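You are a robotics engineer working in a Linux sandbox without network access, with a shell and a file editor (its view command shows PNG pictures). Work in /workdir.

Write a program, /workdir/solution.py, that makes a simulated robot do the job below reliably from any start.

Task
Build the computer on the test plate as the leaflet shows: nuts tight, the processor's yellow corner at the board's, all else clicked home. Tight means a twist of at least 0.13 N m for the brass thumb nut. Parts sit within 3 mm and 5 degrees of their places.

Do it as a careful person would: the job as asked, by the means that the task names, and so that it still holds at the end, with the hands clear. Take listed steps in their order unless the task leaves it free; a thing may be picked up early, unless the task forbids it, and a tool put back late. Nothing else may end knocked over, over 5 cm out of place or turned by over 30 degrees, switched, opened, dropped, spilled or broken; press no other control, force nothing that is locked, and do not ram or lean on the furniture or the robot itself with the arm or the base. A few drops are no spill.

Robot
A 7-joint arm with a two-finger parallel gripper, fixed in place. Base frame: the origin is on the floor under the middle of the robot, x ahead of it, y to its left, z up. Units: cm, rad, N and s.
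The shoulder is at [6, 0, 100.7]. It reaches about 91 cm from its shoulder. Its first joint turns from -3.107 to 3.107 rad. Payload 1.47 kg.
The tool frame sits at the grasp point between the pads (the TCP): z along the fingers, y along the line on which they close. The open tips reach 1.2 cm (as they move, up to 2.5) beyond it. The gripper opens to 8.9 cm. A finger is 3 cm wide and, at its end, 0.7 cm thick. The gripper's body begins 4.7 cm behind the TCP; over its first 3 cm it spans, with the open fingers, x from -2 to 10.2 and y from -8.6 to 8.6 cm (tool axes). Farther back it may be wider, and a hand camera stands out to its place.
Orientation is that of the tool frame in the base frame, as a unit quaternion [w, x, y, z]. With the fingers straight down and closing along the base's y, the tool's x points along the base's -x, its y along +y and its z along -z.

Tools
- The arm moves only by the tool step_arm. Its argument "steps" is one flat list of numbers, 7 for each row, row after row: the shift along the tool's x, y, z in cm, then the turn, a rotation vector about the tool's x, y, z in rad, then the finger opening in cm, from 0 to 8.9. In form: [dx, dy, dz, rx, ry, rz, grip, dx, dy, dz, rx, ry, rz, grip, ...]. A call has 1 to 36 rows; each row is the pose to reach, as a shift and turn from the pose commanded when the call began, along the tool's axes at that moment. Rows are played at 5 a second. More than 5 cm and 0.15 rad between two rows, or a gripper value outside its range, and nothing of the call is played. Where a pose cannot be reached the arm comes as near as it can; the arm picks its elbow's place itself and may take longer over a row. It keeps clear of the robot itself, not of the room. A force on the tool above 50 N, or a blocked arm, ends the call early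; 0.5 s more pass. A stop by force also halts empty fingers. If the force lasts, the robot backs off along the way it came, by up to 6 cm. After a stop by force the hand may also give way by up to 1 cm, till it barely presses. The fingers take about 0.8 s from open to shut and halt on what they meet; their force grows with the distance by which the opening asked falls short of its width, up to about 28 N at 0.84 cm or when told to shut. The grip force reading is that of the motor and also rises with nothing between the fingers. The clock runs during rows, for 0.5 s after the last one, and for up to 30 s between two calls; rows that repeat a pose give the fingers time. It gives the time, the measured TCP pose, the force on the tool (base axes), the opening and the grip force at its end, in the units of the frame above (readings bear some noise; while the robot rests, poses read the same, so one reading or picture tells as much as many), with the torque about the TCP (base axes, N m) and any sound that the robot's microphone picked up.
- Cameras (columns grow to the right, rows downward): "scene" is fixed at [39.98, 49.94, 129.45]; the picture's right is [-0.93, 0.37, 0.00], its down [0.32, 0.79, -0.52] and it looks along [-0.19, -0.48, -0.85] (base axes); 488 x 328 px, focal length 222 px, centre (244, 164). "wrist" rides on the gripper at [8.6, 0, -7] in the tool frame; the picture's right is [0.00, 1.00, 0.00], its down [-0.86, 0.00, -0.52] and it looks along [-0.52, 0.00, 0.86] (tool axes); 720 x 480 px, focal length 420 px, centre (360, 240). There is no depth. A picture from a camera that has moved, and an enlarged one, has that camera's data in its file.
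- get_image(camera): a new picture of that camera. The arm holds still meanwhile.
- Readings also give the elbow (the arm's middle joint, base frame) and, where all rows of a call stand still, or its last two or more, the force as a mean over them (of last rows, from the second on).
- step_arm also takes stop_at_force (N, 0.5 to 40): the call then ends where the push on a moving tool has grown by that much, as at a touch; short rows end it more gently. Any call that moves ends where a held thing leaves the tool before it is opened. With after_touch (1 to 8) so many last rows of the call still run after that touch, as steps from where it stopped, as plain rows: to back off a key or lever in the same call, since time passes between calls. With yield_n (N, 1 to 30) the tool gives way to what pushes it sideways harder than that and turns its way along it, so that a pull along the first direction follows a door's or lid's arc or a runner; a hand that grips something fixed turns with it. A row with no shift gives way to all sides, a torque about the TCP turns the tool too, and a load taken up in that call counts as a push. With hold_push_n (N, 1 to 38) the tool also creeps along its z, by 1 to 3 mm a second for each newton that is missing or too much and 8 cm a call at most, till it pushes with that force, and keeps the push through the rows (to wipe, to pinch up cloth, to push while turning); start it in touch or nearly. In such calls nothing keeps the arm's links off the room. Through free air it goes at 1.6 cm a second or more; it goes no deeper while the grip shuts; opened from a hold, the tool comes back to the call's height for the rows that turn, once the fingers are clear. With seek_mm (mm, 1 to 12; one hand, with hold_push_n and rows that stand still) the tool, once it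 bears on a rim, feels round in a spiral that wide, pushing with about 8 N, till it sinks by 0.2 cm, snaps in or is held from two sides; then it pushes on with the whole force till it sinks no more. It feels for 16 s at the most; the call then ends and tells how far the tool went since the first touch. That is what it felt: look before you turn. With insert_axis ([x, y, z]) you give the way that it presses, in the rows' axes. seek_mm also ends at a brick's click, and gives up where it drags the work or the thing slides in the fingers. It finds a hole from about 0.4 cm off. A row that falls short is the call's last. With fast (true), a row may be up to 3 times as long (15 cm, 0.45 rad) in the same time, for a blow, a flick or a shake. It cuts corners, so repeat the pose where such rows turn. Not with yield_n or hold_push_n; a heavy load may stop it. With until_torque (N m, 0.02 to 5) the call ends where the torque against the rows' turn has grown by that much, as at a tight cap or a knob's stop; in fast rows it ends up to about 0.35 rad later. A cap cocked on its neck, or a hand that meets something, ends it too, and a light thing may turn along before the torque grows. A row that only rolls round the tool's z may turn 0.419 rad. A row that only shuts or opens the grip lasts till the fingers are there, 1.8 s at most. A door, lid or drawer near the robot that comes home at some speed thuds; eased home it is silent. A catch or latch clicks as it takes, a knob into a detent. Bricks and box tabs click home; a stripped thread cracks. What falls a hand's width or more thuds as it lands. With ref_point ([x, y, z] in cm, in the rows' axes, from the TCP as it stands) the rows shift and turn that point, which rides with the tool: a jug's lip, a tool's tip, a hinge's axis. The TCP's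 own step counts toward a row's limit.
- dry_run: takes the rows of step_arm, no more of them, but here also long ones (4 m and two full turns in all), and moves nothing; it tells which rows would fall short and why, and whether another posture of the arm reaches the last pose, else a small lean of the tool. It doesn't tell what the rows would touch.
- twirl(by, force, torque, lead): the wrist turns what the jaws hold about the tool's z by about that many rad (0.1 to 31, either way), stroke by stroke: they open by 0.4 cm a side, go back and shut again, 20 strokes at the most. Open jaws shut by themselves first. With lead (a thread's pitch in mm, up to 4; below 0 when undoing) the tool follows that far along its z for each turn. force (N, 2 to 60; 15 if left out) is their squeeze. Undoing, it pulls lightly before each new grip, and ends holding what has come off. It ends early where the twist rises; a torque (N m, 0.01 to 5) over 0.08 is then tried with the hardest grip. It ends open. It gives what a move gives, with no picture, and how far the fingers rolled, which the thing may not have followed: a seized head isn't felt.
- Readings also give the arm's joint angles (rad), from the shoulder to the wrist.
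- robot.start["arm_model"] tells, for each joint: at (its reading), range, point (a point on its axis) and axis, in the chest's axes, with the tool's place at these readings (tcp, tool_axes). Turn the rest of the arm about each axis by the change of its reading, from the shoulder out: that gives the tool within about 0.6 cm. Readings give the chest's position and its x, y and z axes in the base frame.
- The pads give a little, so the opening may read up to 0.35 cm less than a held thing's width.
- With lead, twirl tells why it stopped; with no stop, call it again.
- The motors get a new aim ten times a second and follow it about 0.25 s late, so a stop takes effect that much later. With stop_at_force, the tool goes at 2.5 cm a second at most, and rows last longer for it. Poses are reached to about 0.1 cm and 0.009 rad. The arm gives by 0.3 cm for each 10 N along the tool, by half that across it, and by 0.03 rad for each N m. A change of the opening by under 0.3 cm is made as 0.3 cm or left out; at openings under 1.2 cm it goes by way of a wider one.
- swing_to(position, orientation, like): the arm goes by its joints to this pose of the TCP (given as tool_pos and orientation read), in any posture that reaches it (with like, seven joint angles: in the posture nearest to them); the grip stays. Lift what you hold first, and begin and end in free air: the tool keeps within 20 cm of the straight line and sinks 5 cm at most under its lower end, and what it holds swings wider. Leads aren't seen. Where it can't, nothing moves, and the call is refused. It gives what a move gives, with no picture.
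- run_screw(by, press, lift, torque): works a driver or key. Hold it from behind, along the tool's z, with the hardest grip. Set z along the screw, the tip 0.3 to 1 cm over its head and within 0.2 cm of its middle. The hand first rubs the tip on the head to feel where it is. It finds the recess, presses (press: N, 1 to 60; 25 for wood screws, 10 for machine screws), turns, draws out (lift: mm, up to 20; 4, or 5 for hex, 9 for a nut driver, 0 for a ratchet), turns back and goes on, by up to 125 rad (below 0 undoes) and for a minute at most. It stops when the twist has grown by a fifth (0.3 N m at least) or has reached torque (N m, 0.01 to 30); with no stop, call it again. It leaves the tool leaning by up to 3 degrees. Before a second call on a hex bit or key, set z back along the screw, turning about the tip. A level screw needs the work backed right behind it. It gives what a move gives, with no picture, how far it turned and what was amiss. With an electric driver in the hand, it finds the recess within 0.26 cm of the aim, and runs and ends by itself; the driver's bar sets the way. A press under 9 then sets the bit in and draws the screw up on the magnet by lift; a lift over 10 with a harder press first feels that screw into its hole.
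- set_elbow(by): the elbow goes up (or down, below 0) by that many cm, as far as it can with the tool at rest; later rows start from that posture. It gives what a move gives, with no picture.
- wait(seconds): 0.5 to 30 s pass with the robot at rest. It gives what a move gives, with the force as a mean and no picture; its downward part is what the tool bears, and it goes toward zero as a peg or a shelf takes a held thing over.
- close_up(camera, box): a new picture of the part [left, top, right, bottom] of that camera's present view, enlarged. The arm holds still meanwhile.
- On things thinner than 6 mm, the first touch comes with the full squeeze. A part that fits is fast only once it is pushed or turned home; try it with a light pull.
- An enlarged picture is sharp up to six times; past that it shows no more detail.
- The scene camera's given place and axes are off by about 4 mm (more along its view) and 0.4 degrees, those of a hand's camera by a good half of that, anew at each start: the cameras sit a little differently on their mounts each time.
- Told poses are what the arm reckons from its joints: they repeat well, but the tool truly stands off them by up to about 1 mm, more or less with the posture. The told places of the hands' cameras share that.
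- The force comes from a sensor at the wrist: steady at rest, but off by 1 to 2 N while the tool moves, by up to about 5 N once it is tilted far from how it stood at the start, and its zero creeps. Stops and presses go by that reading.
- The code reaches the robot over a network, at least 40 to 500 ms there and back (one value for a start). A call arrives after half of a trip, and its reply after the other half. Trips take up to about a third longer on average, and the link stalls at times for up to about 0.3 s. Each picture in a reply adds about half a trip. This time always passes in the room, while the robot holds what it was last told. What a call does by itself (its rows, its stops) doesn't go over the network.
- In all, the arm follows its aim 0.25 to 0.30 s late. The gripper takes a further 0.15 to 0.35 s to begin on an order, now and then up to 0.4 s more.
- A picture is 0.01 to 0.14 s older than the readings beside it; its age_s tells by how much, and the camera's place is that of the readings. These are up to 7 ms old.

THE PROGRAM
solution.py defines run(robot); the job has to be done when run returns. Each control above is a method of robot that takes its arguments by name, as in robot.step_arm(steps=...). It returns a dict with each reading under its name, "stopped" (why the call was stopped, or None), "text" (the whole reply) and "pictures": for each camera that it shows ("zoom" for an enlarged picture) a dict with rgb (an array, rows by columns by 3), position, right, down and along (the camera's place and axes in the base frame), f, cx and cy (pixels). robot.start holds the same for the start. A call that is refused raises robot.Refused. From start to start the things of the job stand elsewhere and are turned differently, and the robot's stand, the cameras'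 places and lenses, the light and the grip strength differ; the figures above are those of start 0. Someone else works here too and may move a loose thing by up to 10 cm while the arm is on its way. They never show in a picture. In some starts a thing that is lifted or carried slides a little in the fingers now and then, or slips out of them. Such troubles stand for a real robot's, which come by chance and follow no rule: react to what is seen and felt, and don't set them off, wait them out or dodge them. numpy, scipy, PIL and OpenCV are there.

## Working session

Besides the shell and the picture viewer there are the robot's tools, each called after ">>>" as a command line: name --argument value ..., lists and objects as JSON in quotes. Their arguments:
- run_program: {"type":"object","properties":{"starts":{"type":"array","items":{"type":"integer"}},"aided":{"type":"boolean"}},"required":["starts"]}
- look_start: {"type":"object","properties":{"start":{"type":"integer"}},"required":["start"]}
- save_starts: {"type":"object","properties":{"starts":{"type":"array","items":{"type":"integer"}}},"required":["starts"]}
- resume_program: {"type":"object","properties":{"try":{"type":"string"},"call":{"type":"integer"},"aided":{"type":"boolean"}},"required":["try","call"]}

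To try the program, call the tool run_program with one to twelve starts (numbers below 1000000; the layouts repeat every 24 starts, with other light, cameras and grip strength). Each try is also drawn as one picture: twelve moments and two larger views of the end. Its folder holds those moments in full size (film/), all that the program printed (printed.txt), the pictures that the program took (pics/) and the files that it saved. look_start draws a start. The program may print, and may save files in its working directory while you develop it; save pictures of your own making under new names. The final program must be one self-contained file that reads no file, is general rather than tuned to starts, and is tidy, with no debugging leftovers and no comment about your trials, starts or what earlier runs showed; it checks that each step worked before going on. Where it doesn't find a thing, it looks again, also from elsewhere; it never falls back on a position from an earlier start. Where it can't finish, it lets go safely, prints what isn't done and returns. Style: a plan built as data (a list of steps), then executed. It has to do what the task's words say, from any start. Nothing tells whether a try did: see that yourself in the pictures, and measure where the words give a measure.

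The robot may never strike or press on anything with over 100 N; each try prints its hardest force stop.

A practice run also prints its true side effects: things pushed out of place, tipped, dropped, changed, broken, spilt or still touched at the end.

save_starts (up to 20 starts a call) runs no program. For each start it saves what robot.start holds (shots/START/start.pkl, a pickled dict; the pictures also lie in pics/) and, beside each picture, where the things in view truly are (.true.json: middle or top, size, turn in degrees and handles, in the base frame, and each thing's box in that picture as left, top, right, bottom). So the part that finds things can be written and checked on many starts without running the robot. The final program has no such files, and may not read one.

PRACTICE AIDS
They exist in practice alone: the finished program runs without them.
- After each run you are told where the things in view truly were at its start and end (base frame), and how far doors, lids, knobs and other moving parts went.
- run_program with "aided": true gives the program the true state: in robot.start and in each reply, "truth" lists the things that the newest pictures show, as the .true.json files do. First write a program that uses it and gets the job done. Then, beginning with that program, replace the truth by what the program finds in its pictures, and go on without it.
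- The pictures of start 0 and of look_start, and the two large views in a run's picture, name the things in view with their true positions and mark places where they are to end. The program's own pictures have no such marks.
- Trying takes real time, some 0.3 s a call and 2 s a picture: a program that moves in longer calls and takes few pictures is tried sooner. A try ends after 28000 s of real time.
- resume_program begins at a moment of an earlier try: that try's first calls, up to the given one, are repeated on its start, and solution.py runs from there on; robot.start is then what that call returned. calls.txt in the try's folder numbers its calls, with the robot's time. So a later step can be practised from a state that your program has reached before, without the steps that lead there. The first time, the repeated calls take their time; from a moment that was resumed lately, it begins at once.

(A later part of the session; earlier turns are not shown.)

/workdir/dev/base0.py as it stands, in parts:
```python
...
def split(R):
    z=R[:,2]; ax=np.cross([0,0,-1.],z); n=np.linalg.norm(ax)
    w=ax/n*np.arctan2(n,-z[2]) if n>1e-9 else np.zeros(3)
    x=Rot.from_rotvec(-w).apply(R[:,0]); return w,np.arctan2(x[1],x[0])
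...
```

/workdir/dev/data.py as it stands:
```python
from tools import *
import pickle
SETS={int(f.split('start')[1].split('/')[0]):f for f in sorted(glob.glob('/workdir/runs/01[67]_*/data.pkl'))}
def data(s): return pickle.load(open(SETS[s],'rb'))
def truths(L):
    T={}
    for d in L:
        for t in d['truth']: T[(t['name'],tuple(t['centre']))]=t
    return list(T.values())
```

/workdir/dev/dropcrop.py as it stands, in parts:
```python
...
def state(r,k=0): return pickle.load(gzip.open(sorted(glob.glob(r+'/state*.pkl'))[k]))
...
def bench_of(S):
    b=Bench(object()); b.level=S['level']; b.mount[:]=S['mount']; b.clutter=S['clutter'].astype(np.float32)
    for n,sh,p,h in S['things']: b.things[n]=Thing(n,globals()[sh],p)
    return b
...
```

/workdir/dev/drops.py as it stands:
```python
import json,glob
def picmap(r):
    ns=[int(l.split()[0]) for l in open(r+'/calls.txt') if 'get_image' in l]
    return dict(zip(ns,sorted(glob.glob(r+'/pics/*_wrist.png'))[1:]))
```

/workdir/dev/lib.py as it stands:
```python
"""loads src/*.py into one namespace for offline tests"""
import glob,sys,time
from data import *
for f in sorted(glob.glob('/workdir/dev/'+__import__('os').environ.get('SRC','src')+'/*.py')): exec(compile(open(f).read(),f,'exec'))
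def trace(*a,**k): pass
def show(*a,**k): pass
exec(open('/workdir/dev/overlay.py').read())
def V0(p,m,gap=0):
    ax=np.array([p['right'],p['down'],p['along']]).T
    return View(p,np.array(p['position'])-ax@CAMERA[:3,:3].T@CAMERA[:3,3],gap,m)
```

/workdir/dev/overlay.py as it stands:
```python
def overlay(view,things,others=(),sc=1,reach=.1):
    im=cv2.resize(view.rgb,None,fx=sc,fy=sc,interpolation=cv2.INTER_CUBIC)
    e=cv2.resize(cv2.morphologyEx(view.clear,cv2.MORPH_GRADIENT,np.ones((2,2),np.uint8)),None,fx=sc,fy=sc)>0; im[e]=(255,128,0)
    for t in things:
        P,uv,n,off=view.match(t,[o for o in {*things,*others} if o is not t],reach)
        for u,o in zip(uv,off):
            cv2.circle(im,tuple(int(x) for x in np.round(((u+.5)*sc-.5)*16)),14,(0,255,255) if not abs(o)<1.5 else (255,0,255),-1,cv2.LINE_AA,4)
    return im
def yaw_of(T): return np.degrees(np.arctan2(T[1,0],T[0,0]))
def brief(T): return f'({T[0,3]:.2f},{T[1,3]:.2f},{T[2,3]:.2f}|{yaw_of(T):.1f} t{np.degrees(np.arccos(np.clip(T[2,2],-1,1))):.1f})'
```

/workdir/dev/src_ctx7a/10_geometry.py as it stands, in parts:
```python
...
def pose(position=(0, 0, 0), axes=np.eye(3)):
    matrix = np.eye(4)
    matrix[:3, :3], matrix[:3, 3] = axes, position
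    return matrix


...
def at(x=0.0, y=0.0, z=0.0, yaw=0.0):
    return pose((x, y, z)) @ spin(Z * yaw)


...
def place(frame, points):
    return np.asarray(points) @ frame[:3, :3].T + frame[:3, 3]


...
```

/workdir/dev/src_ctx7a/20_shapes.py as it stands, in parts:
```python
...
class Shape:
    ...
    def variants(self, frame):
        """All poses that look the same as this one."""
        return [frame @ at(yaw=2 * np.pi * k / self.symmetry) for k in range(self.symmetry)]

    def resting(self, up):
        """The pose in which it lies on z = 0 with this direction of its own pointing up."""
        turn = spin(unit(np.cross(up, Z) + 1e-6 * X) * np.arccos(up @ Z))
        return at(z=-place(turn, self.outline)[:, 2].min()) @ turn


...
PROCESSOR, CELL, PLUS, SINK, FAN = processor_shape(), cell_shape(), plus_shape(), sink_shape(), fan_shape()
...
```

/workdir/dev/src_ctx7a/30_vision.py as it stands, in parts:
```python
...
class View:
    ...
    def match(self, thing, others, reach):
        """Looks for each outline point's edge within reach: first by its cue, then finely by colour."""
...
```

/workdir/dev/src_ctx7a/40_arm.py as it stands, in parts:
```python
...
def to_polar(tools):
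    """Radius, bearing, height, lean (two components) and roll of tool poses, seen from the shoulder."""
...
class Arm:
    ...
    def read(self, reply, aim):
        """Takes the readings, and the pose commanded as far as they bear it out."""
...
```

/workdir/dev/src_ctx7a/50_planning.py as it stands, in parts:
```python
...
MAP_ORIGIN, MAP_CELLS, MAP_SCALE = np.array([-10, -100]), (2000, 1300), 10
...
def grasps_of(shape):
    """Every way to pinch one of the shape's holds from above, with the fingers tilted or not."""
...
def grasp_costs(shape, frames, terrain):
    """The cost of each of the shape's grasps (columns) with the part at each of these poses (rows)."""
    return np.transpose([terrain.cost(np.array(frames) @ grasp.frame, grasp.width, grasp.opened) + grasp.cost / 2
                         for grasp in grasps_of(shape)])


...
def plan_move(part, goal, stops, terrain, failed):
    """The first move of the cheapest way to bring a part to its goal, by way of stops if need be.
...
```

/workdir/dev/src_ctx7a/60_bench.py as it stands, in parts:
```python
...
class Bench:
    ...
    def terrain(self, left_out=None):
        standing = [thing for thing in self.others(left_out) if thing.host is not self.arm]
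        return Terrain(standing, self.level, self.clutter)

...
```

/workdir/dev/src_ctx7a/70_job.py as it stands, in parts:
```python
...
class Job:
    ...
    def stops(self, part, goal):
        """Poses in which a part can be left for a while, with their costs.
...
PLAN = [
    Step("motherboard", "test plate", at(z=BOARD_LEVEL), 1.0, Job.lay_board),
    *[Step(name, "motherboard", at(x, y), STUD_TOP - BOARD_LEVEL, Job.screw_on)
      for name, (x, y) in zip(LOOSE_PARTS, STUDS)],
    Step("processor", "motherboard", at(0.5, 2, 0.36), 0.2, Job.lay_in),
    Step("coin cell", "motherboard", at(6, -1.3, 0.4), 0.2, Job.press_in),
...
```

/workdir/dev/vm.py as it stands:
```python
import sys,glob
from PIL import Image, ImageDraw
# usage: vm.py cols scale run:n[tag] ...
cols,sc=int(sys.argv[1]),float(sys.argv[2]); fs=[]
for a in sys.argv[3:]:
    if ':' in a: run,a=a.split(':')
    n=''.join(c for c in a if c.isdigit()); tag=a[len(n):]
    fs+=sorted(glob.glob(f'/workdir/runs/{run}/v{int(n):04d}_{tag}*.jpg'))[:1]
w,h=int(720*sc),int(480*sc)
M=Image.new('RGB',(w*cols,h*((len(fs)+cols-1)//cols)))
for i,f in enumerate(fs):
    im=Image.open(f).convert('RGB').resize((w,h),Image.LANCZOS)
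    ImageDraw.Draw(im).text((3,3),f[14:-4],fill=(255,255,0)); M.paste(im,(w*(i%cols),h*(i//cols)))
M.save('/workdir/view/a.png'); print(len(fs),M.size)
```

```bash
cd /workdir/runs; for a in 0:490 18:587 3:564; do s=${a%:*}; n=${a#*:}; grep -E "^($((n-2))|$((n-1))|$n|$((n+2))|$((n+3))) " 030_start$s/mycalls.txt | cut -c1-130; grep -E "^\[$n " 030_start$s/log.txt | head -1; done; awk '{n=substr($1,2)+0; if (n>=150 && n<=392) print}' 030_start1/log.txt | grep -vE "see |eased" | cut -c1-150 | awk '/stroke/{k++; if (k>6 && k%5) next} {print}'
```

```text
488 1087.3 step_arm n=1 {} p=[60.77, -4.62, 79.1] F=[0.39, -0.81, -0.65] T=[0.13, 0.06, 0.01] g=4.28/0.1 q=[-0.11  0.5   0.03  1.9
489 1088.7 step_arm n=3 {'stop_at_force': 4} p=[60.9, -4.65, 78.51] F=[0.3, -0.9, -0.7] T=[0.13, 0.05, 0.02] g=4.28/0.1 q=[-0.11  
490 1090.7 step_arm n=2 {} p=[60.96, -4.66, 78.69] F=[0.37, -0.85, 1.65] T=[0.08, 0.06, 0.0] g=0.0/22.0 q=[-0.11  0.51  0.03  1.9 
492 1092.2 step_arm n=2 {} p=[60.96, -4.66, 78.69] F=[0.46, -0.89, 2.74] T=[0.08, 0.08, 0.0] g=0.0/22.0 q=[-0.11  0.51  0.03  1.9 
493 1093.3 step_arm n=6 {'stop_at_force': 10} p=[60.93, -4.65, 79.8] F=[0.2, -0.9, -0.6] T=[0.14, 0.04, 0.0] g=0.0/20.5 q=[-0.11  
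[490 1091] grip 0.000 3.260 [-0.08  0.   -0.26] [ 0.37 -0.85  1.65]
585 1274.8 step_arm n=1 {} p=[66.61, -4.2, 79.18] F=[-0.21, 0.09, 0.81] T=[-0.04, -0.06, 0.0] g=4.24/0.1 q=[-0.15  0.68  0.07  1.6
586 1276.5 step_arm n=4 {'stop_at_force': 4} p=[66.58, -4.19, 78.49] F=[-0.3, -0.1, 0.7] T=[0.0, -0.06, 0.01] g=4.24/0.0 q=[-0.15 
587 1279.2 step_arm n=2 {} p=[66.67, -4.2, 78.74] F=[-0.33, -0.11, 1.99] T=[-0.02, -0.1, 0.0] g=0.0/21.9 q=[-0.15  0.68  0.07  1.6
589 1280.9 step_arm n=2 {} p=[66.67, -4.2, 78.75] F=[-0.41, -0.12, 2.32] T=[0.05, -0.08, 0.01] g=0.0/21.6 q=[-0.15  0.69  0.07  1.
590 1283.0 step_arm n=6 {'stop_at_force': 10} p=[66.66, -4.17, 81.22] F=[-0.2, -0.4, 0.4] T=[0.05, -0.06, 0.0] g=0.0/22.0 q=[-0.15
[587 1279]    ! ['stopped in row 2: the held thing left the tool; the commanded pose is now the measured one']
562 1104.5 step_arm n=1 {} p=[63.49, 3.69, 79.12] F=[0.68, -0.09, -0.23] T=[0.0, 0.11, 0.02] g=3.0/0.0 q=[ 0.04  0.54  0.02  1.86 
563 1105.9 step_arm n=4 {'stop_at_force': 4} p=[63.52, 3.68, 78.44] F=[0.4, 0.2, -0.3] T=[-0.04, 0.06, 0.02] g=3.0/0.1 q=[ 0.04  0
564 1107.5 step_arm n=2 {} p=[63.58, 3.59, 78.6] F=[0.68, -0.53, 1.58] T=[-0.01, 0.07, 0.03] g=0.0/22.2 q=[ 0.04  0.55  0.02  1.86
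566 1108.5 step_arm n=2 {} p=[63.57, 3.6, 78.6] F=[0.96, -0.97, 2.7] T=[-0.01, 0.08, 0.04] g=0.0/22.7 q=[ 0.04  0.55  0.02  1.86  
567 1109.5 step_arm n=6 {'stop_at_force': 10} p=[63.55, 3.62, 79.65] F=[0.6, 0.0, -0.3] T=[0.0, 0.09, 0.02] g=0.0/22.9 q=[ 0.04  0
[564 1108] grip 0.000 2.000 [-0.05  0.02 -0.19] [ 0.68 -0.53  1.58]
[150 313] confirm motherboard 0.879 [-0.03 -0.02 -0.  ]
[150 313] refit first nut 0.854
[150 313] SEATED first nut 0.854 [ 0.05 -0.06  0.  ] [0.   0.   0.07] 0
[150 313] STATE 150 2
[154 321] refit second nut 1.000
[154 321] plan second nut to 0 cost 0.321 7.302 ahead 0.000 direct 7.623
[154 321] move [49.29  0.44 77.73  0.03 -0.28  0.1 ] [75.76  0.28 80.02  0.17 -0.23  0.63] 1.860 True 1.309 False
[157 326] refit second nut 0.884
[161 332] grip 1.830 1.860 [ 0.01 -0.   -0.05] [ 0.05 -0.12  0.44]
[162 334] lift False [ 0.1 -0.1 -0.3]
[167 342] confirm motherboard 0.882 [ 0.08 -0.08 -0.01]
[167 342] held second nut 1.505 [ 0.03 -0.   -0.07] [-0.58 -1.88 -0.17] 1.830 [ 1.46  1.51  1.47  0.   -0.07 -0.07]
[169 344] held second nut 1.474 [ 0.05 -0.   -0.09] [-0.92 -5.3  -0.27] 1.830 [ 1.43  1.47  1.42  0.04 -0.01 -0.07]
[169 344] confirm motherboard 0.912 [0.01 0.01 0.01]
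[172 349] lowered True [-0.07 -0.09  0.49] [-0.81 -2.3   0.55]
[173 366] seek None [ 1.16 -0.64  4.63]
[175 368] after seek [-0.25 -0.1   0.43] [4.2 0.1 4.7]
[176 371] stroke -1.308 1.308 0 [ 6.1 -0.7  5.4] [-0.08 -0.15  0.03] 1.830
[180 380] stroke -1.306 2.614 0 [ 3.4 -3.9  0.4] [ 0.01 -0.1   0.  ] 1.800
[184 390] stroke -1.306 3.920 0 [ 3.5 -2.5  0.3] [-0.01 -0.14  0.01] 1.830
[188 399] stroke -1.305 5.225 0 [ 7.3 -2.8  0.5] [ 0.01 -0.1   0.02] 1.800
[192 409] stroke -1.304 6.529 0 [ 5.5 -4.4  0.3] [-0.14 -0.08  0.  ] 1.830
[196 418] stroke -1.309 7.838 0 [ 8.2 -4.9  0.3] [-0.16 -0.07  0.01] 1.830
[212 456] stroke -1.301 13.072 0 [ 6.6 -7.2  0.9] [-0.04 -0.15  0.  ] 1.800
[232 504] stroke -1.306 19.623 0 [ 8.5 -7.2  0.5] [-0.07 -0.18  0.  ] 1.830
[252 552] stroke -1.312 26.179 0 [ 6.6 -7.6  0.4] [-0.21 -0.12 -0.01] 1.830
[272 600] stroke -1.309 32.715 0 [  4.8 -10.    1.5] [-0.15 -0.08  0.02] 1.830
[292 649] stroke -1.317 39.271 0 [  4.2 -10.1   0.7] [-0.17 -0.11  0.01] 1.830
[312 696] stroke -1.310 45.820 0 [  0.6 -10.3   1.9] [-0.09  0.04  0.03] 1.800
[332 743] stroke -1.310 52.381 0 [ 0.8 -9.7  1.6] [-0.05  0.1   0.04] 1.800
[352 790] stroke -1.307 58.929 0 [-0.1 -8.2  1.4] [-0.12  0.12  0.02] 1.800
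[372 838] stroke -1.310 65.481 0 [-3.2 -8.2  2. ] [-0.09  0.07  0.05] 1.830
[388 876] TROUBLE second nut the second nut turns without getting tight
```

```bash
cd /workdir/runs; python3 - <<'EOF'
import glob,re,numpy as np
for d in sorted(glob.glob('02[4-9]*')+glob.glob('03*')):
    try: L=open(d+'/log.txt').read().splitlines(); C={int(l.split()[0]):l for l in open(d+'/mycalls.txt')}
    except: continue
    feel=None
    for l in L:
        if ' feel ' in l: feel=(int(l.split()[0][1:]),float(l.split()[-1]))
        if '] move [' in l: mv=l.split('[')[2].split(']')[0].split()
        m=re.match(r'\[(\d+) \d+\] grip ([\d.]+) (3.260|2.000) ',l)
        if m:
            n=int(m[1]); z=lambda k:eval(C[k].split(' p=')[1].split(']')[0]+']')[2]; F=lambda k:eval(C[k].split(' F=')[1].split(']')[0]+']')[2]
            print(d[:3],d[9:].ljust(2),'CPU ' if m[3]=='3.260' else 'cell','gap',m[2],'feel %.2f'%feel[1],'z touch %.2f F %.1f'%(z(feel[0]-1),F(feel[0]-1)-F(feel[0])),'z open %.2f shut %.2f'%(z(n-1),z(n)),'diff %.2f'%(z(n-1)-z(feel[0]-1)),'dF %.1f'%(F(n)-F(n-2)),'lean',mv[3],mv[4],C[n].split(' g=')[1].split()[0])
EOF
```

```text
024 17 CPU  gap 3.280 feel 0.01 z touch 78.70 F 0.5 z open 78.40 shut 78.43 diff -0.30 dF -0.2 lean 0. 0. 3.28/28.1
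024 17 cell gap 1.960 feel -0.01 z touch 78.57 F 0.2 z open 78.36 shut 78.35 diff -0.21 dF -0.1 lean 0. 0. 1.96/28.0
024 2  CPU  gap 3.280 feel -0.02 z touch 78.69 F 0.5 z open 78.44 shut 78.46 diff -0.25 dF 0.1 lean -0. 0. 3.28/27.2
024 2  cell gap 1.950 feel -0.02 z touch 78.58 F 0.3 z open 78.41 shut 78.31 diff -0.17 dF -0.1 lean -0. 0. 1.95/28.0
024 23 CPU  gap 3.280 feel 0.05 z touch 78.70 F 0.6 z open 78.40 shut 78.41 diff -0.30 dF 0.5 lean 0. -0. 3.28/27.5
024 23 cell gap 1.950 feel 0.01 z touch 78.55 F 0.5 z open 78.31 shut 78.31 diff -0.24 dF 0.2 lean 0. -0. 1.95/27.6
024 7  CPU  gap 3.280 feel 0.01 z touch 78.58 F 0.7 z open 78.31 shut 78.33 diff -0.27 dF 0.1 lean 0. 0. 3.28/27.8
024 7  cell gap 1.950 feel 0.00 z touch 78.46 F 0.2 z open 78.25 shut 78.25 diff -0.21 dF 0.1 lean 0. 0. 1.95/28.1
025 11 cell gap 1.950 feel -0.03 z touch 78.48 F 0.7 z open 78.24 shut 78.25 diff -0.24 dF 0.1 lean 0.09 -0.19 1.95/27.5
025 11 CPU  gap 3.320 feel 0.00 z touch 78.62 F 0.8 z open 78.35 shut 78.37 diff -0.27 dF 0.4 lean 0.09 -0.19 3.32/28.1
025 12 cell gap 1.960 feel -0.01 z touch 78.46 F 0.3 z open 78.18 shut 78.20 diff -0.28 dF 0.2 lean -0. 0. 1.96/28.0
025 12 CPU  gap 3.280 feel 0.04 z touch 78.62 F 0.4 z open 78.35 shut 78.38 diff -0.27 dF -0.2 lean -0. 0. 3.28/28.3
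025 18 cell gap 1.960 feel 0.01 z touch 78.55 F 0.0 z open 78.27 shut 78.28 diff -0.28 dF -0.2 lean 0.29 -0.54 1.96/28.2
025 18 CPU  gap 3.280 feel 0.03 z touch 78.78 F 0.3 z open 78.48 shut 78.53 diff -0.30 dF 0.4 lean 0.29 -0.54 3.28/28.0
025 4  cell gap 1.970 feel 0.02 z touch 78.39 F 0.4 z open 78.11 shut 78.13 diff -0.28 dF 0.1 lean 0.07 -0.12 1.97/28.1
025 4  CPU  gap 3.270 feel 0.06 z touch 78.54 F 0.4 z open 78.26 shut 78.27 diff -0.28 dF 0.1 lean 0.07 -0.12 3.27/28.0
025 9  cell gap 1.970 feel -0.03 z touch 78.53 F 0.3 z open 78.31 shut 78.31 diff -0.22 dF 0.0 lean 0.42 -0.45 1.97/27.8
025 9  CPU  gap 3.290 feel -0.01 z touch 78.66 F 0.7 z open 78.38 shut 78.39 diff -0.28 dF 0.1 lean 0.42 -0.45 3.29/27.5
026 0  cell gap 1.960 feel -0.02 z touch 78.56 F 0.6 z open 78.30 shut 78.31 diff -0.26 dF -0.1 lean 0.11 -0.26 1.96/27.8
026 0  CPU  gap 3.290 feel -0.01 z touch 78.69 F 0.3 z open 78.42 shut 78.44 diff -0.27 dF 0.1 lean 0.11 -0.26 3.29/28.2
026 10 cell gap 1.960 feel -0.04 z touch 78.53 F 0.7 z open 78.35 shut 78.35 diff -0.18 dF 0.0 lean 0.08 -0.12 1.96/27.9
026 10 CPU  gap 3.290 feel -0.01 z touch 78.68 F 0.4 z open 78.42 shut 78.43 diff -0.26 dF -0.3 lean 0.08 -0.12 3.29/27.9
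026 12 cell gap 1.960 feel 0.01 z touch 78.47 F 0.6 z open 78.22 shut 78.23 diff -0.25 dF 0.1 lean -0. 0. 1.96/28.5
026 12 CPU  gap 3.280 feel 0.02 z touch 78.59 F 0.4 z open 78.30 shut 78.42 diff -0.29 dF 0.6 lean -0. 0. 3.28/28.0
026 3  cell gap 1.960 feel -0.02 z touch 78.65 F 0.3 z open 78.37 shut 78.38 diff -0.28 dF -0.2 lean -0.14 -0.16 1.96/27.8
026 3  CPU  gap 3.290 feel -0.00 z touch 78.70 F 0.7 z open 78.40 shut 78.43 diff -0.30 dF 0.3 lean -0.14 -0.16 3.29/27.6
029 1  CPU  gap 3.290 feel -0.01 z touch 78.78 F 0.4 z open 78.50 shut 78.53 diff -0.28 dF 0.2 lean -0. 0. 3.29/28.4
029 1  cell gap 0.000 feel -0.04 z touch 78.73 F 0.7 z open 78.53 shut 78.69 diff -0.20 dF 1.6 lean -0.01 -0.07 0.0/21.8
029 1  cell gap 1.950 feel -0.01 z touch 78.77 F 0.4 z open 78.53 shut 78.57 diff -0.24 dF 0.4 lean 0.09 0.01 1.95/27.6
029 3  CPU  gap 3.290 feel -0.04 z touch 78.67 F 0.6 z open 78.41 shut 78.42 diff -0.26 dF 0.2 lean -0. 0. 3.29/27.8
029 3  cell gap 1.960 feel -0.02 z touch 78.68 F 0.6 z open 78.41 shut 78.41 diff -0.27 dF 0.0 lean -0.02 0.09 1.96/27.9
029 8  CPU  gap 3.330 feel -0.01 z touch 78.66 F 0.8 z open 78.41 shut 78.44 diff -0.25 dF 0.3 lean 0. 0. 3.33/27.3
029 8  cell gap 1.960 feel -0.02 z touch 78.64 F 0.5 z open 78.33 shut 78.34 diff -0.31 dF 0.1 lean 0.02 -0.07 1.96/27.6
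030 0  CPU  gap 0.000 feel 0.00 z touch 78.69 F 0.2 z open 78.51 shut 78.69 diff -0.18 dF 2.3 lean -0. 0. 0.0/22.0
030 0  CPU  gap 3.290 feel -0.01 z touch 78.68 F 0.1 z open 78.41 shut 78.43 diff -0.27 dF 0.2 lean -0. 0. 3.29/27.6
030 0  cell gap 1.960 feel -0.03 z touch 78.63 F 0.5 z open 78.39 shut 78.43 diff -0.24 dF 0.3 lean 0. -0.07 1.96/27.6
030 10 CPU  gap 3.290 feel -0.01 z touch 78.67 F 0.2 z open 78.40 shut 78.41 diff -0.27 dF 0.0 lean 0. 0. 3.29/27.4
030 10 cell gap 1.960 feel -0.02 z touch 78.67 F 0.9 z open 78.37 shut 78.38 diff -0.30 dF 0.2 lean 0. 0.09 1.96/27.4
030 18 CPU  gap 0.000 feel 0.01 z touch 78.77 F 0.6 z open 78.49 shut 78.74 diff -0.28 dF 1.2 lean 0.07 0.01 0.0/21.9
030 18 CPU  gap 3.280 feel 0.01 z touch 78.77 F 0.6 z open 78.03 shut 78.06 diff -0.74 dF 0.0 lean -0.01 0.17 3.28/27.9
030 18 cell gap 1.960 feel -0.03 z touch 78.62 F 0.2 z open 78.38 shut 78.42 diff -0.24 dF 0.2 lean 0.01 -0.07 1.96/28.0
030 3  CPU  gap 3.330 feel -0.01 z touch 78.70 F 0.6 z open 78.41 shut 78.43 diff -0.29 dF 0.5 lean -0. 0. 3.33/27.5
030 3  cell gap 0.000 feel -0.04 z touch 78.64 F 0.8 z open 78.44 shut 78.60 diff -0.20 dF 1.8 lean 0.01 -0.07 0.0/22.2
030 3  cell gap 1.960 feel -0.01 z touch 78.65 F 1.0 z open 78.42 shut 78.45 diff -0.23 dF 0.5 lean -0.08 0.03 1.96/27.7
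```

```bash
cd /workdir/dev; cat > t_flip.py <<'EOF'
from dropcrop import *
import lib
def tr(*a):
    if a[0]=='plan': print('   ',*[round(float(x),1) if isinstance(x,(float,np.floating)) else x for x in a[2:]],end='')
lib.trace=tr
r='/workdir/runs/030_start12'; S=state(r,-1); b=bench_of(S); b.ground=np.unpackbits(S['ground']).reshape(MAP_CELLS)>0
job=Job.__new__(Job); job.bench=b
for name,xy,up,yaw in eval(sys.argv[1]):
    part=b.things[name]; old=part.pose; step=[s for s in PLAN if s.part==name][0]; goal=b.things[step.host].pose@step.seat
    part.pose=at(*xy,b.level,yaw)@part.shape.resting(up); print(name,xy,up,yaw)
    for k in range(4):
        t0=time.time()
        try: m=plan_move(part,goal,job.stops(part,goal),b.terrain(part),[])
        except Trouble as t:
            print('  no way; grasps',len(grasps_of(part.shape)),'source finite',np.isfinite(grasp_costs(part.shape,part.shape.variants(part.pose),b.terrain(part))).sum()); break
        print('  from',to_polar(m.source@m.grasp.frame).round(2)[[0,3,4,5]],'to',to_polar(m.target@m.grasp.frame).round(2)[[0,3,4,5]],'up',m.target[2,:3].round(2),'low %.1f'%(place(m.target,part.shape.outline)[:,2].min()-b.level),'w %.1f d %.1f'%(m.grasp.width,m.grasp.depth),'%.0fs'%(time.time()-t0))
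        part.pose=m.target
        if m.final: break
        if abs(m.target[2,2])%1>.1 and abs(m.target[2,2])<.9:
            u=X if part.shape is not CELL else Z; f=m.target
            ax=f[:3,2]*(1,1,0); part.pose=at(*f[:2,3],b.level,np.arctan2(-ax[1],-ax[0]))@part.shape.resting(u)
    part.pose=old
EOF
python3 t_flip.py "[('fourth nut',(46.2,11.7),-Z,0),('fourth nut',(46.2,11.7),X,1),('coin cell',(46.2,11.7),-Z,0),('power module',(40,22),-Z,1)]"
```

```text
fourth nut (46.2, 11.7) [-0. -0. -1.] 0
  no way; grasps 532 source finite 0
fourth nut (46.2, 11.7) [1. 0. 0.] 1
  no way; grasps 532 source finite 0
coin cell (46.2, 11.7) [-0. -0. -1.] 0
  no way; grasps 76 source finite 6
power module (40, 22) [-0. -0. -1.] 1
    to 33 cost 2.1 2.7 ahead 25.9 direct inf  from [40.6  -0.22  0.48  0.42] to [54.4   0.12 -0.65  0.19] up [ 0.93  0.   -0.37] low 0.3 w 5.2 d 0.7 7s
    to 10 cost 0.5 0.6 ahead 25.1 direct 39.6  from [58.56 -0.   -0.    0.17] to [50.47 -0.   -0.    0.74] up [1. 0. 0.] low 0.0 w 4.6 d 1.0 4s
    to 33 cost 2.9 8.3 ahead 5.2 direct 28.6  from [50.69 -0.35  0.39  0.74] to [56.16  0.15 -1.04  0.15] up [0. 0. 1.] low 0.0 w 4.6 d 1.0 4s
    to 0 cost 0.2 0.0 ahead 0.0 direct 0.2  from [58.41 -0.   -0.   -1.43] to [56.89  0.    0.   -0.27] up [-0. -0.  1.] low 2.4 w 1.2 d 1.7 2s
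```

```bash
cd /workdir/dev; python3 vm.py 3 .7 030_start12:329f 330F 331t; python3 t_flip.py "[('fourth nut',(40,14),-Z,0),('fourth nut',(40,14),X,1),('fourth nut',(40,14),X,3),('coin cell',(40,14),-Z,0)]"
```

```text
3 (1509, 336)
fourth nut (40, 14) [-0. -0. -1.] 0
    to 67 cost 5.8 2.0 ahead 28.5 direct inf  from [37.13  0.55  0.43  2.24] to [47.37 -0.14  0.47  0.29] up [-0.93 -0.   -0.37] low 0.3 w 1.9 d 0.7 27s
    to 17 cost 0.2 0.1 ahead 23.6 direct inf  from [45.13  0.    0.    0.3 ] to [61.62  0.    0.    0.08] up [1. 0. 0.] low 0.0 w 1.9 d 1.5 7s
    to 14 cost 8.3 3.6 ahead 8.2 direct inf  from [60.15  0.08 -0.96  0.09] to [48.8  -0.17  0.59  0.28] up [0. 0. 1.] low 0.0 w 1.9 d 1.3 8s
    to 0 cost 0.6 2.5 ahead 0.0 direct 3.2  from [46.69 -0.   -0.    0.03] to [56.08  0.    0.    2.5 ] up [-0.  0.  1.] low 2.3 w 1.9 d 0.9 2s
fourth nut (40, 14) [1. 0. 0.] 1
    to 4 cost 0.2 0.2 ahead 22.8 direct inf  from [35.37  0.04 -0.06  0.64] to [53.62  0.01 -0.07  0.19] up [1. 0. 0.] low 0.0 w 1.9 d 1.5 8s
    to 1 cost 8.6 3.6 ahead 8.2 direct inf  from [52.27  0.19 -0.94  0.2 ] to [48.8  -0.17  0.59  0.28] up [0. 0. 1.] low 0.0 w 1.9 d 1.3 7s
    to 0 cost 0.6 2.5 ahead 0.0 direct 3.2  from [46.69 -0.   -0.    0.03] to [56.08  0.    0.    2.5 ] up [-0.  0.  1.] low 2.3 w 1.9 d 0.9 2s
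fourth nut (40, 14) [1. 0. 0.] 3
    to 4 cost 0.9 0.2 ahead 22.8 direct inf  from [37.7  -0.    0.    2.62] to [54.26  0.    0.    0.19] up [1. 0. 0.] low 0.0 w 1.9 d 1.5 8s
    to 1 cost 8.6 3.6 ahead 8.2 direct inf  from [52.27  0.19 -0.94  0.2 ] to [48.8  -0.17  0.59  0.28] up [0. 0. 1.] low 0.0 w 1.9 d 1.3 7s
    to 0 cost 0.6 2.5 ahead 0.0 direct 3.2  from [46.69 -0.   -0.    0.03] to [56.08  0.    0.    2.5 ] up [-0.  0.  1.] low 2.3 w 1.9 d 0.9 2s
coin cell (40, 14) [-0. -0. -1.] 0
  no way; grasps 76 source finite 96
```

View /workdir/view/a.png

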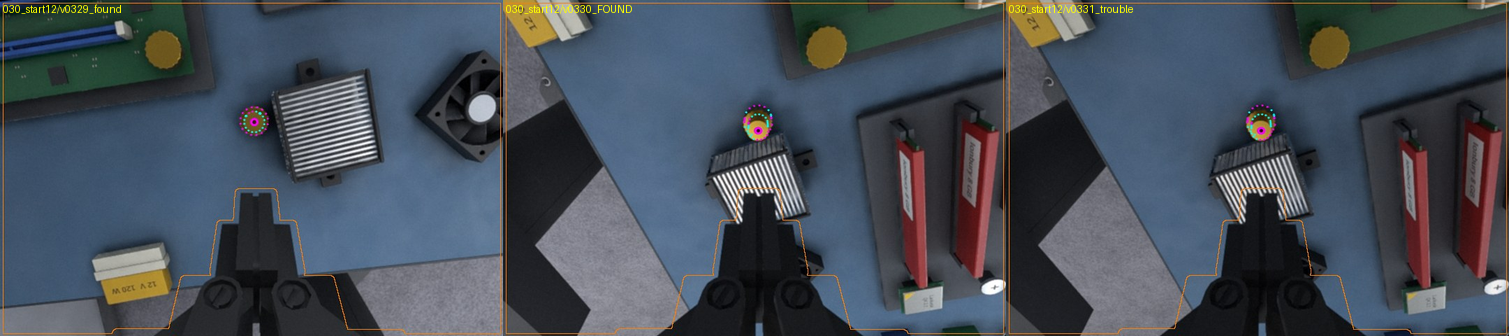

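```bash
cd /workdir/dev; wc -l src/*; cat src/70_job*
```

```text
   73 src/10_geometry.py
  322 src/20_shapes.py
  327 src/30_vision.py
  189 src/40_arm.py
  184 src/50_planning.py
  291 src/60_bench.py
  374 src/70_job.py
 1760 total

# ------------------------------------------------------------------ the job

# A part, what it goes on, its seat there, how far above the seat it can first touch, and how it is fixed.
Step = namedtuple("Step", "part host seat rim fasten")

HELD = (0.06, 0.03, 0.25, 0.005, 0.015, 0.005)   # doubt about a part in the fingers, in the tool's axes
SAGGING = (0.1, 0.1, 0.25, 0.03, 0.03, 0.01)     # the same for the board, which is held off its middle
THREAD, PITCH, TIGHT = 0.49, 0.07, 0.15          # a nut's travel, its travel per turn, its twist in N m
PUSH, PULL = 33, 10                              # newtons: enough to click any part home; a light pull
TRIES = 9


class Job:
    def __init__(self, robot):
        self.arm = Arm(robot)
        self.bench = Bench(self.arm)
        self.move, self.seat = None, None  # the move under way, and where on its host it brings the part
        self.gripped = None                # the part's pose in the tool's frame when the fingers shut
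        self.failed = []                   # for each mishap in this step, the move that was under way

    def carry_out(self, plan):
        pending = list(plan)
        try:
            self.bench.explore()
            keep(self, pending)
            while pending:
                self.attempt(pending[0])
                pending.pop(0)
                keep(self, pending)
        except Trouble as trouble:
            trace('GAVE UP', trouble)
            print(f"Stopped: {trouble}. Not done:", ", ".join(step.part for step in pending))
        self.clear_away()

    def clear_away(self):
        """Puts back what is still held, and takes the hand out of the way."""
        try:
            for part in self.bench.held():
                self.set_down(part, self.move.source)
            self.bench.travel(pulled_in(pose(10 * Z) @ self.arm.aim))
        except Trouble as trouble:
            print(f"The hand could not be cleared: {trouble}.")

    def attempt(self, step):
        """Works on a step till it is done; after a mishap it goes on from what it then sees."""
        part, host, self.failed = self.bench.things[step.part], self.bench.things[step.host], []
        for _ in range(TRIES):
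            try:
                if self.advance(step, part, host):
                    return
            except Trouble as trouble:
                trace('TROUBLE', step.part, trouble)
                show('trouble', self.bench.view(), [part])
                self.failed.append(self.move)
                if len(self.failed) > 1 and not any(self.failed[-2:]):
                    raise
                self.back_off(part)
        raise Trouble(f"the {step.part} could not be fitted")

    def holding(self):
        return -0.4 < self.arm.gap - self.move.grasp.width < 0.2

    def back_off(self, part):
        """Frees the hand after a mishap. A part that is still held and comes away stays in the fingers."""
        arm = self.arm
        arm.rest()
        if part.host is arm and self.holding() and not arm.probe(1.5 * Z, PULL) and self.holding():
            return
        part.put_on(None)
        self.bench.fallen.setdefault(part.name, [part.pose, self.move.source] if self.move else [part.pose])
        if arm.grip < arm.gap - 0.2:
            arm.set_grip(min(arm.gap + 1, 8.9))
        arm.probe(2.5 * Z, PULL, pace=0.5)

    def advance(self, step, part, host):
        """Moves a part to its seat, or to a stop on the way there; tells whether it is fitted."""
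        if part.host is self.arm and sum(move is self.move for move in self.failed) > 2:
            self.set_down(part, self.move.source)
        if part.host is not self.arm:
            caught = self.prepare(step, part, host)
            if not self.take(part):
                if not caught:
                    raise Trouble(f"the {part.name} does not come up")
                (Job.tighten if part.shape is NUT else Job.press_home)(self, part, host, self.seat)
                return True
        if self.move.final or part.shape is BOARD:
            self.line_up(part, host, self.seat, step.rim)
            step.fasten(self, part, host, self.seat)
        else:
            self.set_down(part, self.move.target)
        return self.move.final

    def prepare(self, step, part, host):
        """Finds the part and plans its next move; tells whether it is in its seat already, in part or fully."""
        bench, self.move = self.bench, None
        if part.shape is BOARD and np.linalg.norm(part.centre - host.centre) > 15:
            bench.find(host)
        bench.find(part)
        goal, shunned = host.pose @ step.seat, [move.grasp for move in self.failed if move]
        move = plan_move(part, goal, self.stops(part, goal), bench.terrain(part), shunned)
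        distance, angle = min((apart(frame, goal) for frame in part.shape.variants(part.pose)), key=lambda miss: miss[1])
        caught = move.final and distance < step.rim + 0.2 and angle < 0.15
        self.move = move._replace(source=pose(part.pose[:3, 3], move.target[:3, :3])) if caught else move
        self.seat = inverse(host.pose) @ move.target
        trace('move', to_polar(move.source @ move.grasp.frame), to_polar(move.target @ move.grasp.frame), move.grasp.width, move.final, move.stroke, caught)
        return caught

    def stops(self, part, goal):
        """Poses in which a part can be left for a while, with their costs.

        It is not laid further from upright than it is. One that is upside down may be let go tipped, to roll over."""
        shape = part.shape
        if shape is BOARD:
            return [(goal @ at(yaw=np.pi), 0)]
        ups = [(up, 0) for up in shape.rests
               if up[2] > part.pose[2, 2] - 0.5 and not (up[2] and shape in (MEMORY, DONGLE, CARD))]
        if part.pose[2, 2] < -0.5:
            ups += [(unit(X + Z * (0.36 if shape is CELL else -0.4)), height) for height in (0.3, 1.5, 3)]
        return [(pose(spot + height * Z) @ at(yaw=yaw) @ shape.resting(up), height)
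                for spot in self.bench.free_spots(part.centre) for up, height in ups
                for yaw in np.arange(0, 2 * np.pi / (shape.symmetry if abs(up[2]) == 1 else 1) - 0.01, np.pi / 6)]

    def take(self, part):
        """Grasps the part; tells whether it comes up under a light pull."""
        arm, bench, grasp = self.arm, self.bench, self.move.grasp
        part.pose = self.move.source
        tool, heights = part.pose @ grasp.frame, place(part.pose, part.shape.outline)[:, 2]
        if np.ptp(heights) < 0.5:
            part.pose = pose(Z * bench.feel(np.r_[part.centre[:2], heights.max()], 0.5, [pose(axes=tool[:3, :3])])) @ part.pose
        bench.travel(pulled_in(tool @ pose(-5 * Z)), grasp.opened)
        if bench.refit(part, [bench.view()], 0.6, LYING) < SEEN:
            raise Trouble(f"the {part.name} is no longer where it was")
        if part.shape.symmetry == ROUND and abs(part.pose[2, 2]) > 0.9:
            part.pose = pose(part.pose[:3, 3], self.move.source[:3, :3])
        tool = part.pose @ grasp.frame
        bench.travel(pose((grasp.depth + 0.4) * Z) @ tool)
        if arm.probe((tool - arm.aim)[:3, 3], 4, pace=0.3) and arm.pose[2, 3] - tool[2, 3] > 0.3 * grasp.depth:
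            raise Trouble(f"the fingers met something on their way round the {part.name}")
        arm.set_grip(0)
        trace('grip', arm.gap, grasp.width, (tool - arm.pose)[:3, 3], arm.force)
        if not self.holding():
            raise Trouble(f"the {part.name} is not between the fingers as it should be")
        miss = inverse(arm.pose) @ tool
        self.gripped = pose(miss[:3, 3] * (1, 0, 1)) @ spin(turn_of(miss) * Y) @ inverse(grasp.frame)
        part.host, part.offset = arm, self.gripped
        stuck = arm.probe(1.3 * Z, PULL, pace=0.3)
        trace('lift', stuck, arm.force)
        if stuck:
            self.ease_off()
        self.must_hold(part)
        return not stuck

    def must_hold(self, part):
        if not self.holding():
            raise Trouble(f"the {part.name} has slipped out of the fingers")

    def find_in_hand(self, part, views):
        """Sees how far a part has slid in the fingers. Unlike what is behind it, it is the same in all views."""
        for view in views:
            view.told = views[-1].told
        trials = []
        for slide in np.arange(-0.3, min(self.move.grasp.depth, 1.3), 0.3):
            part.offset = pose(slide * Z) @ self.gripped
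            share = fit([part], views, [SAGGING if part.shape is BOARD else HELD], 0.3, axes=self.arm.pose[:3, :3])[0]
            least = min(contrast(part.shape, part.pose, [view], 0.08)[0] for view in views)
            trials.append((share + least - 0.15 * abs(slide), part.offset))
        part.offset = max(trials, key=lambda trial: trial[0])[1]
        trace('held', part.name, max(t[0] for t in trials), place(part.offset, part.shape.mark.centre) - place(self.gripped, part.shape.mark.centre), turn_of(part.offset @ inverse(self.gripped)) * 1000, self.arm.gap, np.array([t[0] for t in trials]))
        show('hover', view, [part], list(self.bench.things.values()))

    def line_up(self, part, host, seat, rim):
        """Brings the held part just over its seat, going by pictures that show both."""
        arm, bench = self.arm, self.bench

        def hovering(height):
            return pose((rim + height) * Z) @ host.pose @ seat @ inverse(part.offset)

        bench.travel(pulled_in(hovering(2)))
        views = [bench.view()]
        if part.shape is not BOARD and not bench.confirm(host, views[0]):
            bench.find(host)
            bench.travel(pulled_in(hovering(2)))
            views = [bench.view()]
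        self.find_in_hand(part, views)
        arm.glide(hovering(0.9))
        views.append(bench.view())
        self.find_in_hand(part, views)
        if part.shape is not BOARD:
            bench.confirm(host, views[1])
        arm.play(arm.line(hovering(0.3), 0.5), stop_at_force=4)

    def height(self, part, host, seat):
        return (inverse(host.pose @ seat) @ part.pose)[2, 3]

    def lower(self, part, host, seat, force=3):
        """Lowers the held part till it touches; gives how far above its seat that is."""
        slid = max(0, (part.offset - self.gripped)[2, 3])
        touched = self.arm.probe(-(self.height(part, host, seat) + slid + 0.4 + force * GIVE_ALONG) * Z, force, pace=0.1)
        self.arm.rest()
        trace('lowered', touched, (inverse(host.pose @ seat) @ part.pose)[:3, 3], self.arm.force)
        self.must_hold(part)
        if not touched:
            raise Trouble(f"the {part.name} touched nothing")
        return self.height(part, host, seat)

    def release(self, part, host):
        self.arm.set_grip(self.move.grasp.opened)
        part.put_on(host)
        self.arm.glide(pose((self.move.grasp.depth + 0.6) * Z) @ self.arm.aim, 0.6)

    def set_down(self, part, frame):
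        self.bench.travel(pulled_in(pose(2 * Z) @ frame @ inverse(self.gripped)))
        self.arm.glide(pose(2 * Z) @ frame @ inverse(self.gripped))
        self.arm.probe(-2.4 * Z, 3, pace=0.12)
        self.must_hold(part)
        self.release(part, None)
        part.pose = pose(part.pose[:3, 3] * (1, 1, 0) + frame[2, 3] * Z, frame[:3, :3])

    def check_seat(self, part, host, seat):
        """Looks whether the part sits in its place."""
        arm, bench = self.arm, self.bench
        bench.travel(pulled_in(arm.aim @ pose(-4 * Z)), max(arm.grip, 5))
        view = bench.view()
        part.pose = host.pose @ seat
        bench.confirm(host, view)
        quality = bench.refit(part, [view], 0.4, LYING)
        miss = inverse(seat) @ part.offset
        trace('SEATED', part.name, quality, miss[:3, 3], turn_of(miss), arm.snaps)
        if (quality < SEEN - 0.1 or np.linalg.norm(miss[:3, 3]) > 0.25
                or part.shape is PROCESSOR and abs(turn_of(miss)[2]) > 0.08):
            raise Trouble(f"the {part.name} is not in its place")
        part.pose = host.pose @ seat

    def lay_board(self, board, plate, seat):
        if self.lower(board, plate, seat) > 0.25:
            self.lower(board, plate, seat, 8)
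        self.release(board, None)
        board.pose = plate.pose @ seat
        views = [self.bench.look_at(board.centre, 30, roll) for roll in (-0.8, 0.8)]
        self.bench.refit(board, views, 1, FREE_HEIGHT)
        self.bench.refit(plate, views, 1)
        miss = inverse(plate.pose @ seat) @ board.pose
        trace('SEATED board', miss[:3, 3], turn_of(miss))
        if np.linalg.norm(miss[:3, 3]) > 0.3:
            raise Trouble("the motherboard is not down on the studs")
        board.pose = pose(-miss[2, 3] * Z) @ board.pose
        if self.move.final:
            plate.host, plate.offset = board, inverse(seat)

    def lay_in(self, part, host, seat):
        if self.lower(part, host, seat) > 0.11:
            self.seek(5)
        self.release(part, host)
        self.check_seat(part, host, seat)

    def press_in(self, part, host, seat):
        snaps = self.arm.snaps
        self.lower(part, host, seat)
        self.release(part, host)
        self.press_till_click(part, host, seat, snaps)

    def push_in(self, part, host, seat):
        arm, snaps = self.arm, self.arm.snaps
        self.lower(part, host, seat)
        for _ in range(2):
            if arm.snaps == snaps:
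                self.seek(PUSH)
                trace('after seek', (inverse(host.pose @ seat) @ part.pose)[:3, 3], arm.snaps - snaps)
        if arm.snaps == snaps and self.height(part, host, seat) > 0.3:
            raise Trouble(f"the {part.name} did not go in")
        self.release(part, host)
        self.press_till_click(part, host, seat, snaps)

    def press_till_click(self, part, host, seat, snaps):
        for _ in range(2):
            if self.arm.snaps == snaps:
                self.press(part, host, seat)
        if self.arm.snaps == snaps:
            raise Trouble(f"the {part.name} did not click")
        self.check_seat(part, host, seat)

    def press_home(self, part, host, seat):
        """Makes sure of a part that sits in its seat and withstands a pull."""
        self.release(part, host)
        self.press(part, host, seat)
        self.check_seat(part, host, seat)

    def bear_down(self, travel):
        """Pushes straight down, allowing for the way the arm gives."""
        arm = self.arm
        axis = arm.pose[:3, 2]
        give = GIVE_ACROSS * Z + (GIVE_ALONG - GIVE_ACROSS) * axis * axis[2]
        arm.probe(-travel * Z - 1.3 * PUSH * give, PUSH, pace=0.12)
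        trace('pushed', bool(arm.stopped), arm.force, arm.snaps)
        self.ease_off()

    def ease_off(self):
        arm = self.arm
        arm.rest()
        if np.linalg.norm(arm.force) > 5:
            axis = arm.pose[:3, 2]
            give = GIVE_ACROSS * arm.force + (GIVE_ALONG - GIVE_ACROSS) * axis * (axis @ arm.force)
            arm.glide(pose(0.85 * give) @ arm.aim, 0.3)
            trace('eased', arm.force)

    def seek(self, force):
        self.arm.rest(8, hold_push_n=force, seek_mm=3, insert_axis=(-self.arm.aim[2, :3]).tolist())
        trace('seek', self.arm.stopped, self.arm.force)
        self.ease_off()

    def press(self, part, host, seat):
        self.bench.come_over(place(host.pose @ seat, part.shape.feel), self.height(part, host, seat) + 0.6)
        self.arm.probe(-2 * Z, 3)
        self.bear_down(0.3)
        self.arm.glide(pose(1.5 * Z) @ self.arm.aim)

    def screw_on(self, nut, board, seat):
        self.lower(nut, board, seat)
        self.seek(6)
        trace('after seek', (inverse(board.pose @ seat) @ nut.pose)[:3, 3], self.arm.force)
        if abs(self.height(nut, board, seat) - THREAD) > 0.28:
            raise Trouble(f"the {nut.name} did not slip onto its stud")
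        self.tighten(nut, board, seat)

    def tighten(self, nut, board, seat):
        """Turns the nut stroke by stroke till the twist has stopped it more than once."""
        arm, move = self.arm, self.move
        start, axis, total, stalls = arm.pose, nut.pose[:3, 3], 0, 0
        while True:
            arm.set_grip(0)
            if stalls:
                angle = self.turn(axis, -0.6, pace=0.08, until_torque=TIGHT)
            else:
                angle = self.turn(axis, -move.stroke, push=0.08 * (total < 7), until_torque=TIGHT)
            stalls, total = (stalls + 1) * ("torque" in (arm.stopped or "")), total - angle
            trace('stroke', angle, total, stalls, arm.force, arm.torque, arm.gap)
            if stalls == (2 if total > 5 * THREAD / PITCH else 4):
                break
            if total > 10 * THREAD / PITCH:
                raise Trouble(f"the {nut.name} turns without getting tight")
            arm.set_grip(move.grasp.opened)
            self.turn(axis, -angle, end=pose(-min(total * PITCH / (2 * np.pi), THREAD) * Z) @ start)
        self.release(nut, board)
        self.check_seat(nut, board, seat)

    def turn(self, axis, angle, pace=0.4, push=0.0, end=None, **options):
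        """Turns the hand about an upright axis, following the thread down; gives the angle reached."""
        arm = self.arm
        start, upright = arm.aim, arm.aim[2, 2] < -0.9995
        angles = angle * spaced(angle, pace if upright else min(pace, 0.14))[1:]
        tools = [pose((min(a, 0) * PITCH / (2 * np.pi) - push) * Z) @ turned(start, a * Z, axis) for a in angles]
        arm.play(tools + [end] * (end is not None), fast=bool(upright), **options)
        return angle / 2 + wrap(np.arctan2(*(arm.pose @ inverse(start))[1::-1, 0]) - angle / 2)


PLAN = [
    Step("motherboard", "test plate", at(z=BOARD_LEVEL), 1.0, Job.lay_board),
    *[Step(name, "motherboard", at(x, y), STUD_TOP - BOARD_LEVEL, Job.screw_on)
      for name, (x, y) in zip(LOOSE_PARTS, STUDS)],
    Step("processor", "motherboard", at(0.5, 2, 0.36), 0.2, Job.lay_in),
    Step("coin cell", "motherboard", at(6, -1.3, 0.4), 0.2, Job.press_in),
    Step("heat sink", "motherboard", at(0.5, 2, 0.8), 0.95, Job.push_in),
    Step("fan", "motherboard", at(0.5, 2, 3.4), 0.45, Job.push_in),
    Step("second memory module", "motherboard", at(0, -4.3, 0.22), 0.95, Job.push_in),
    Step("first memory module", "motherboard", at(0, -6.8, 0.22), 0.95, Job.push_in),
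    Step("dongle", "motherboard", at(6.2, 4.8, 0.42), 0.95, Job.push_in),
    Step("power module", "motherboard", at(9.2, 1.5, 0.2), 0.95, Job.push_in),
    Step("graphics card", "motherboard", at(-7.2, 1.2, 0.22), 0.55, Job.push_in),
]


def run(robot):
    Job(robot).carry_out(PLAN)
```

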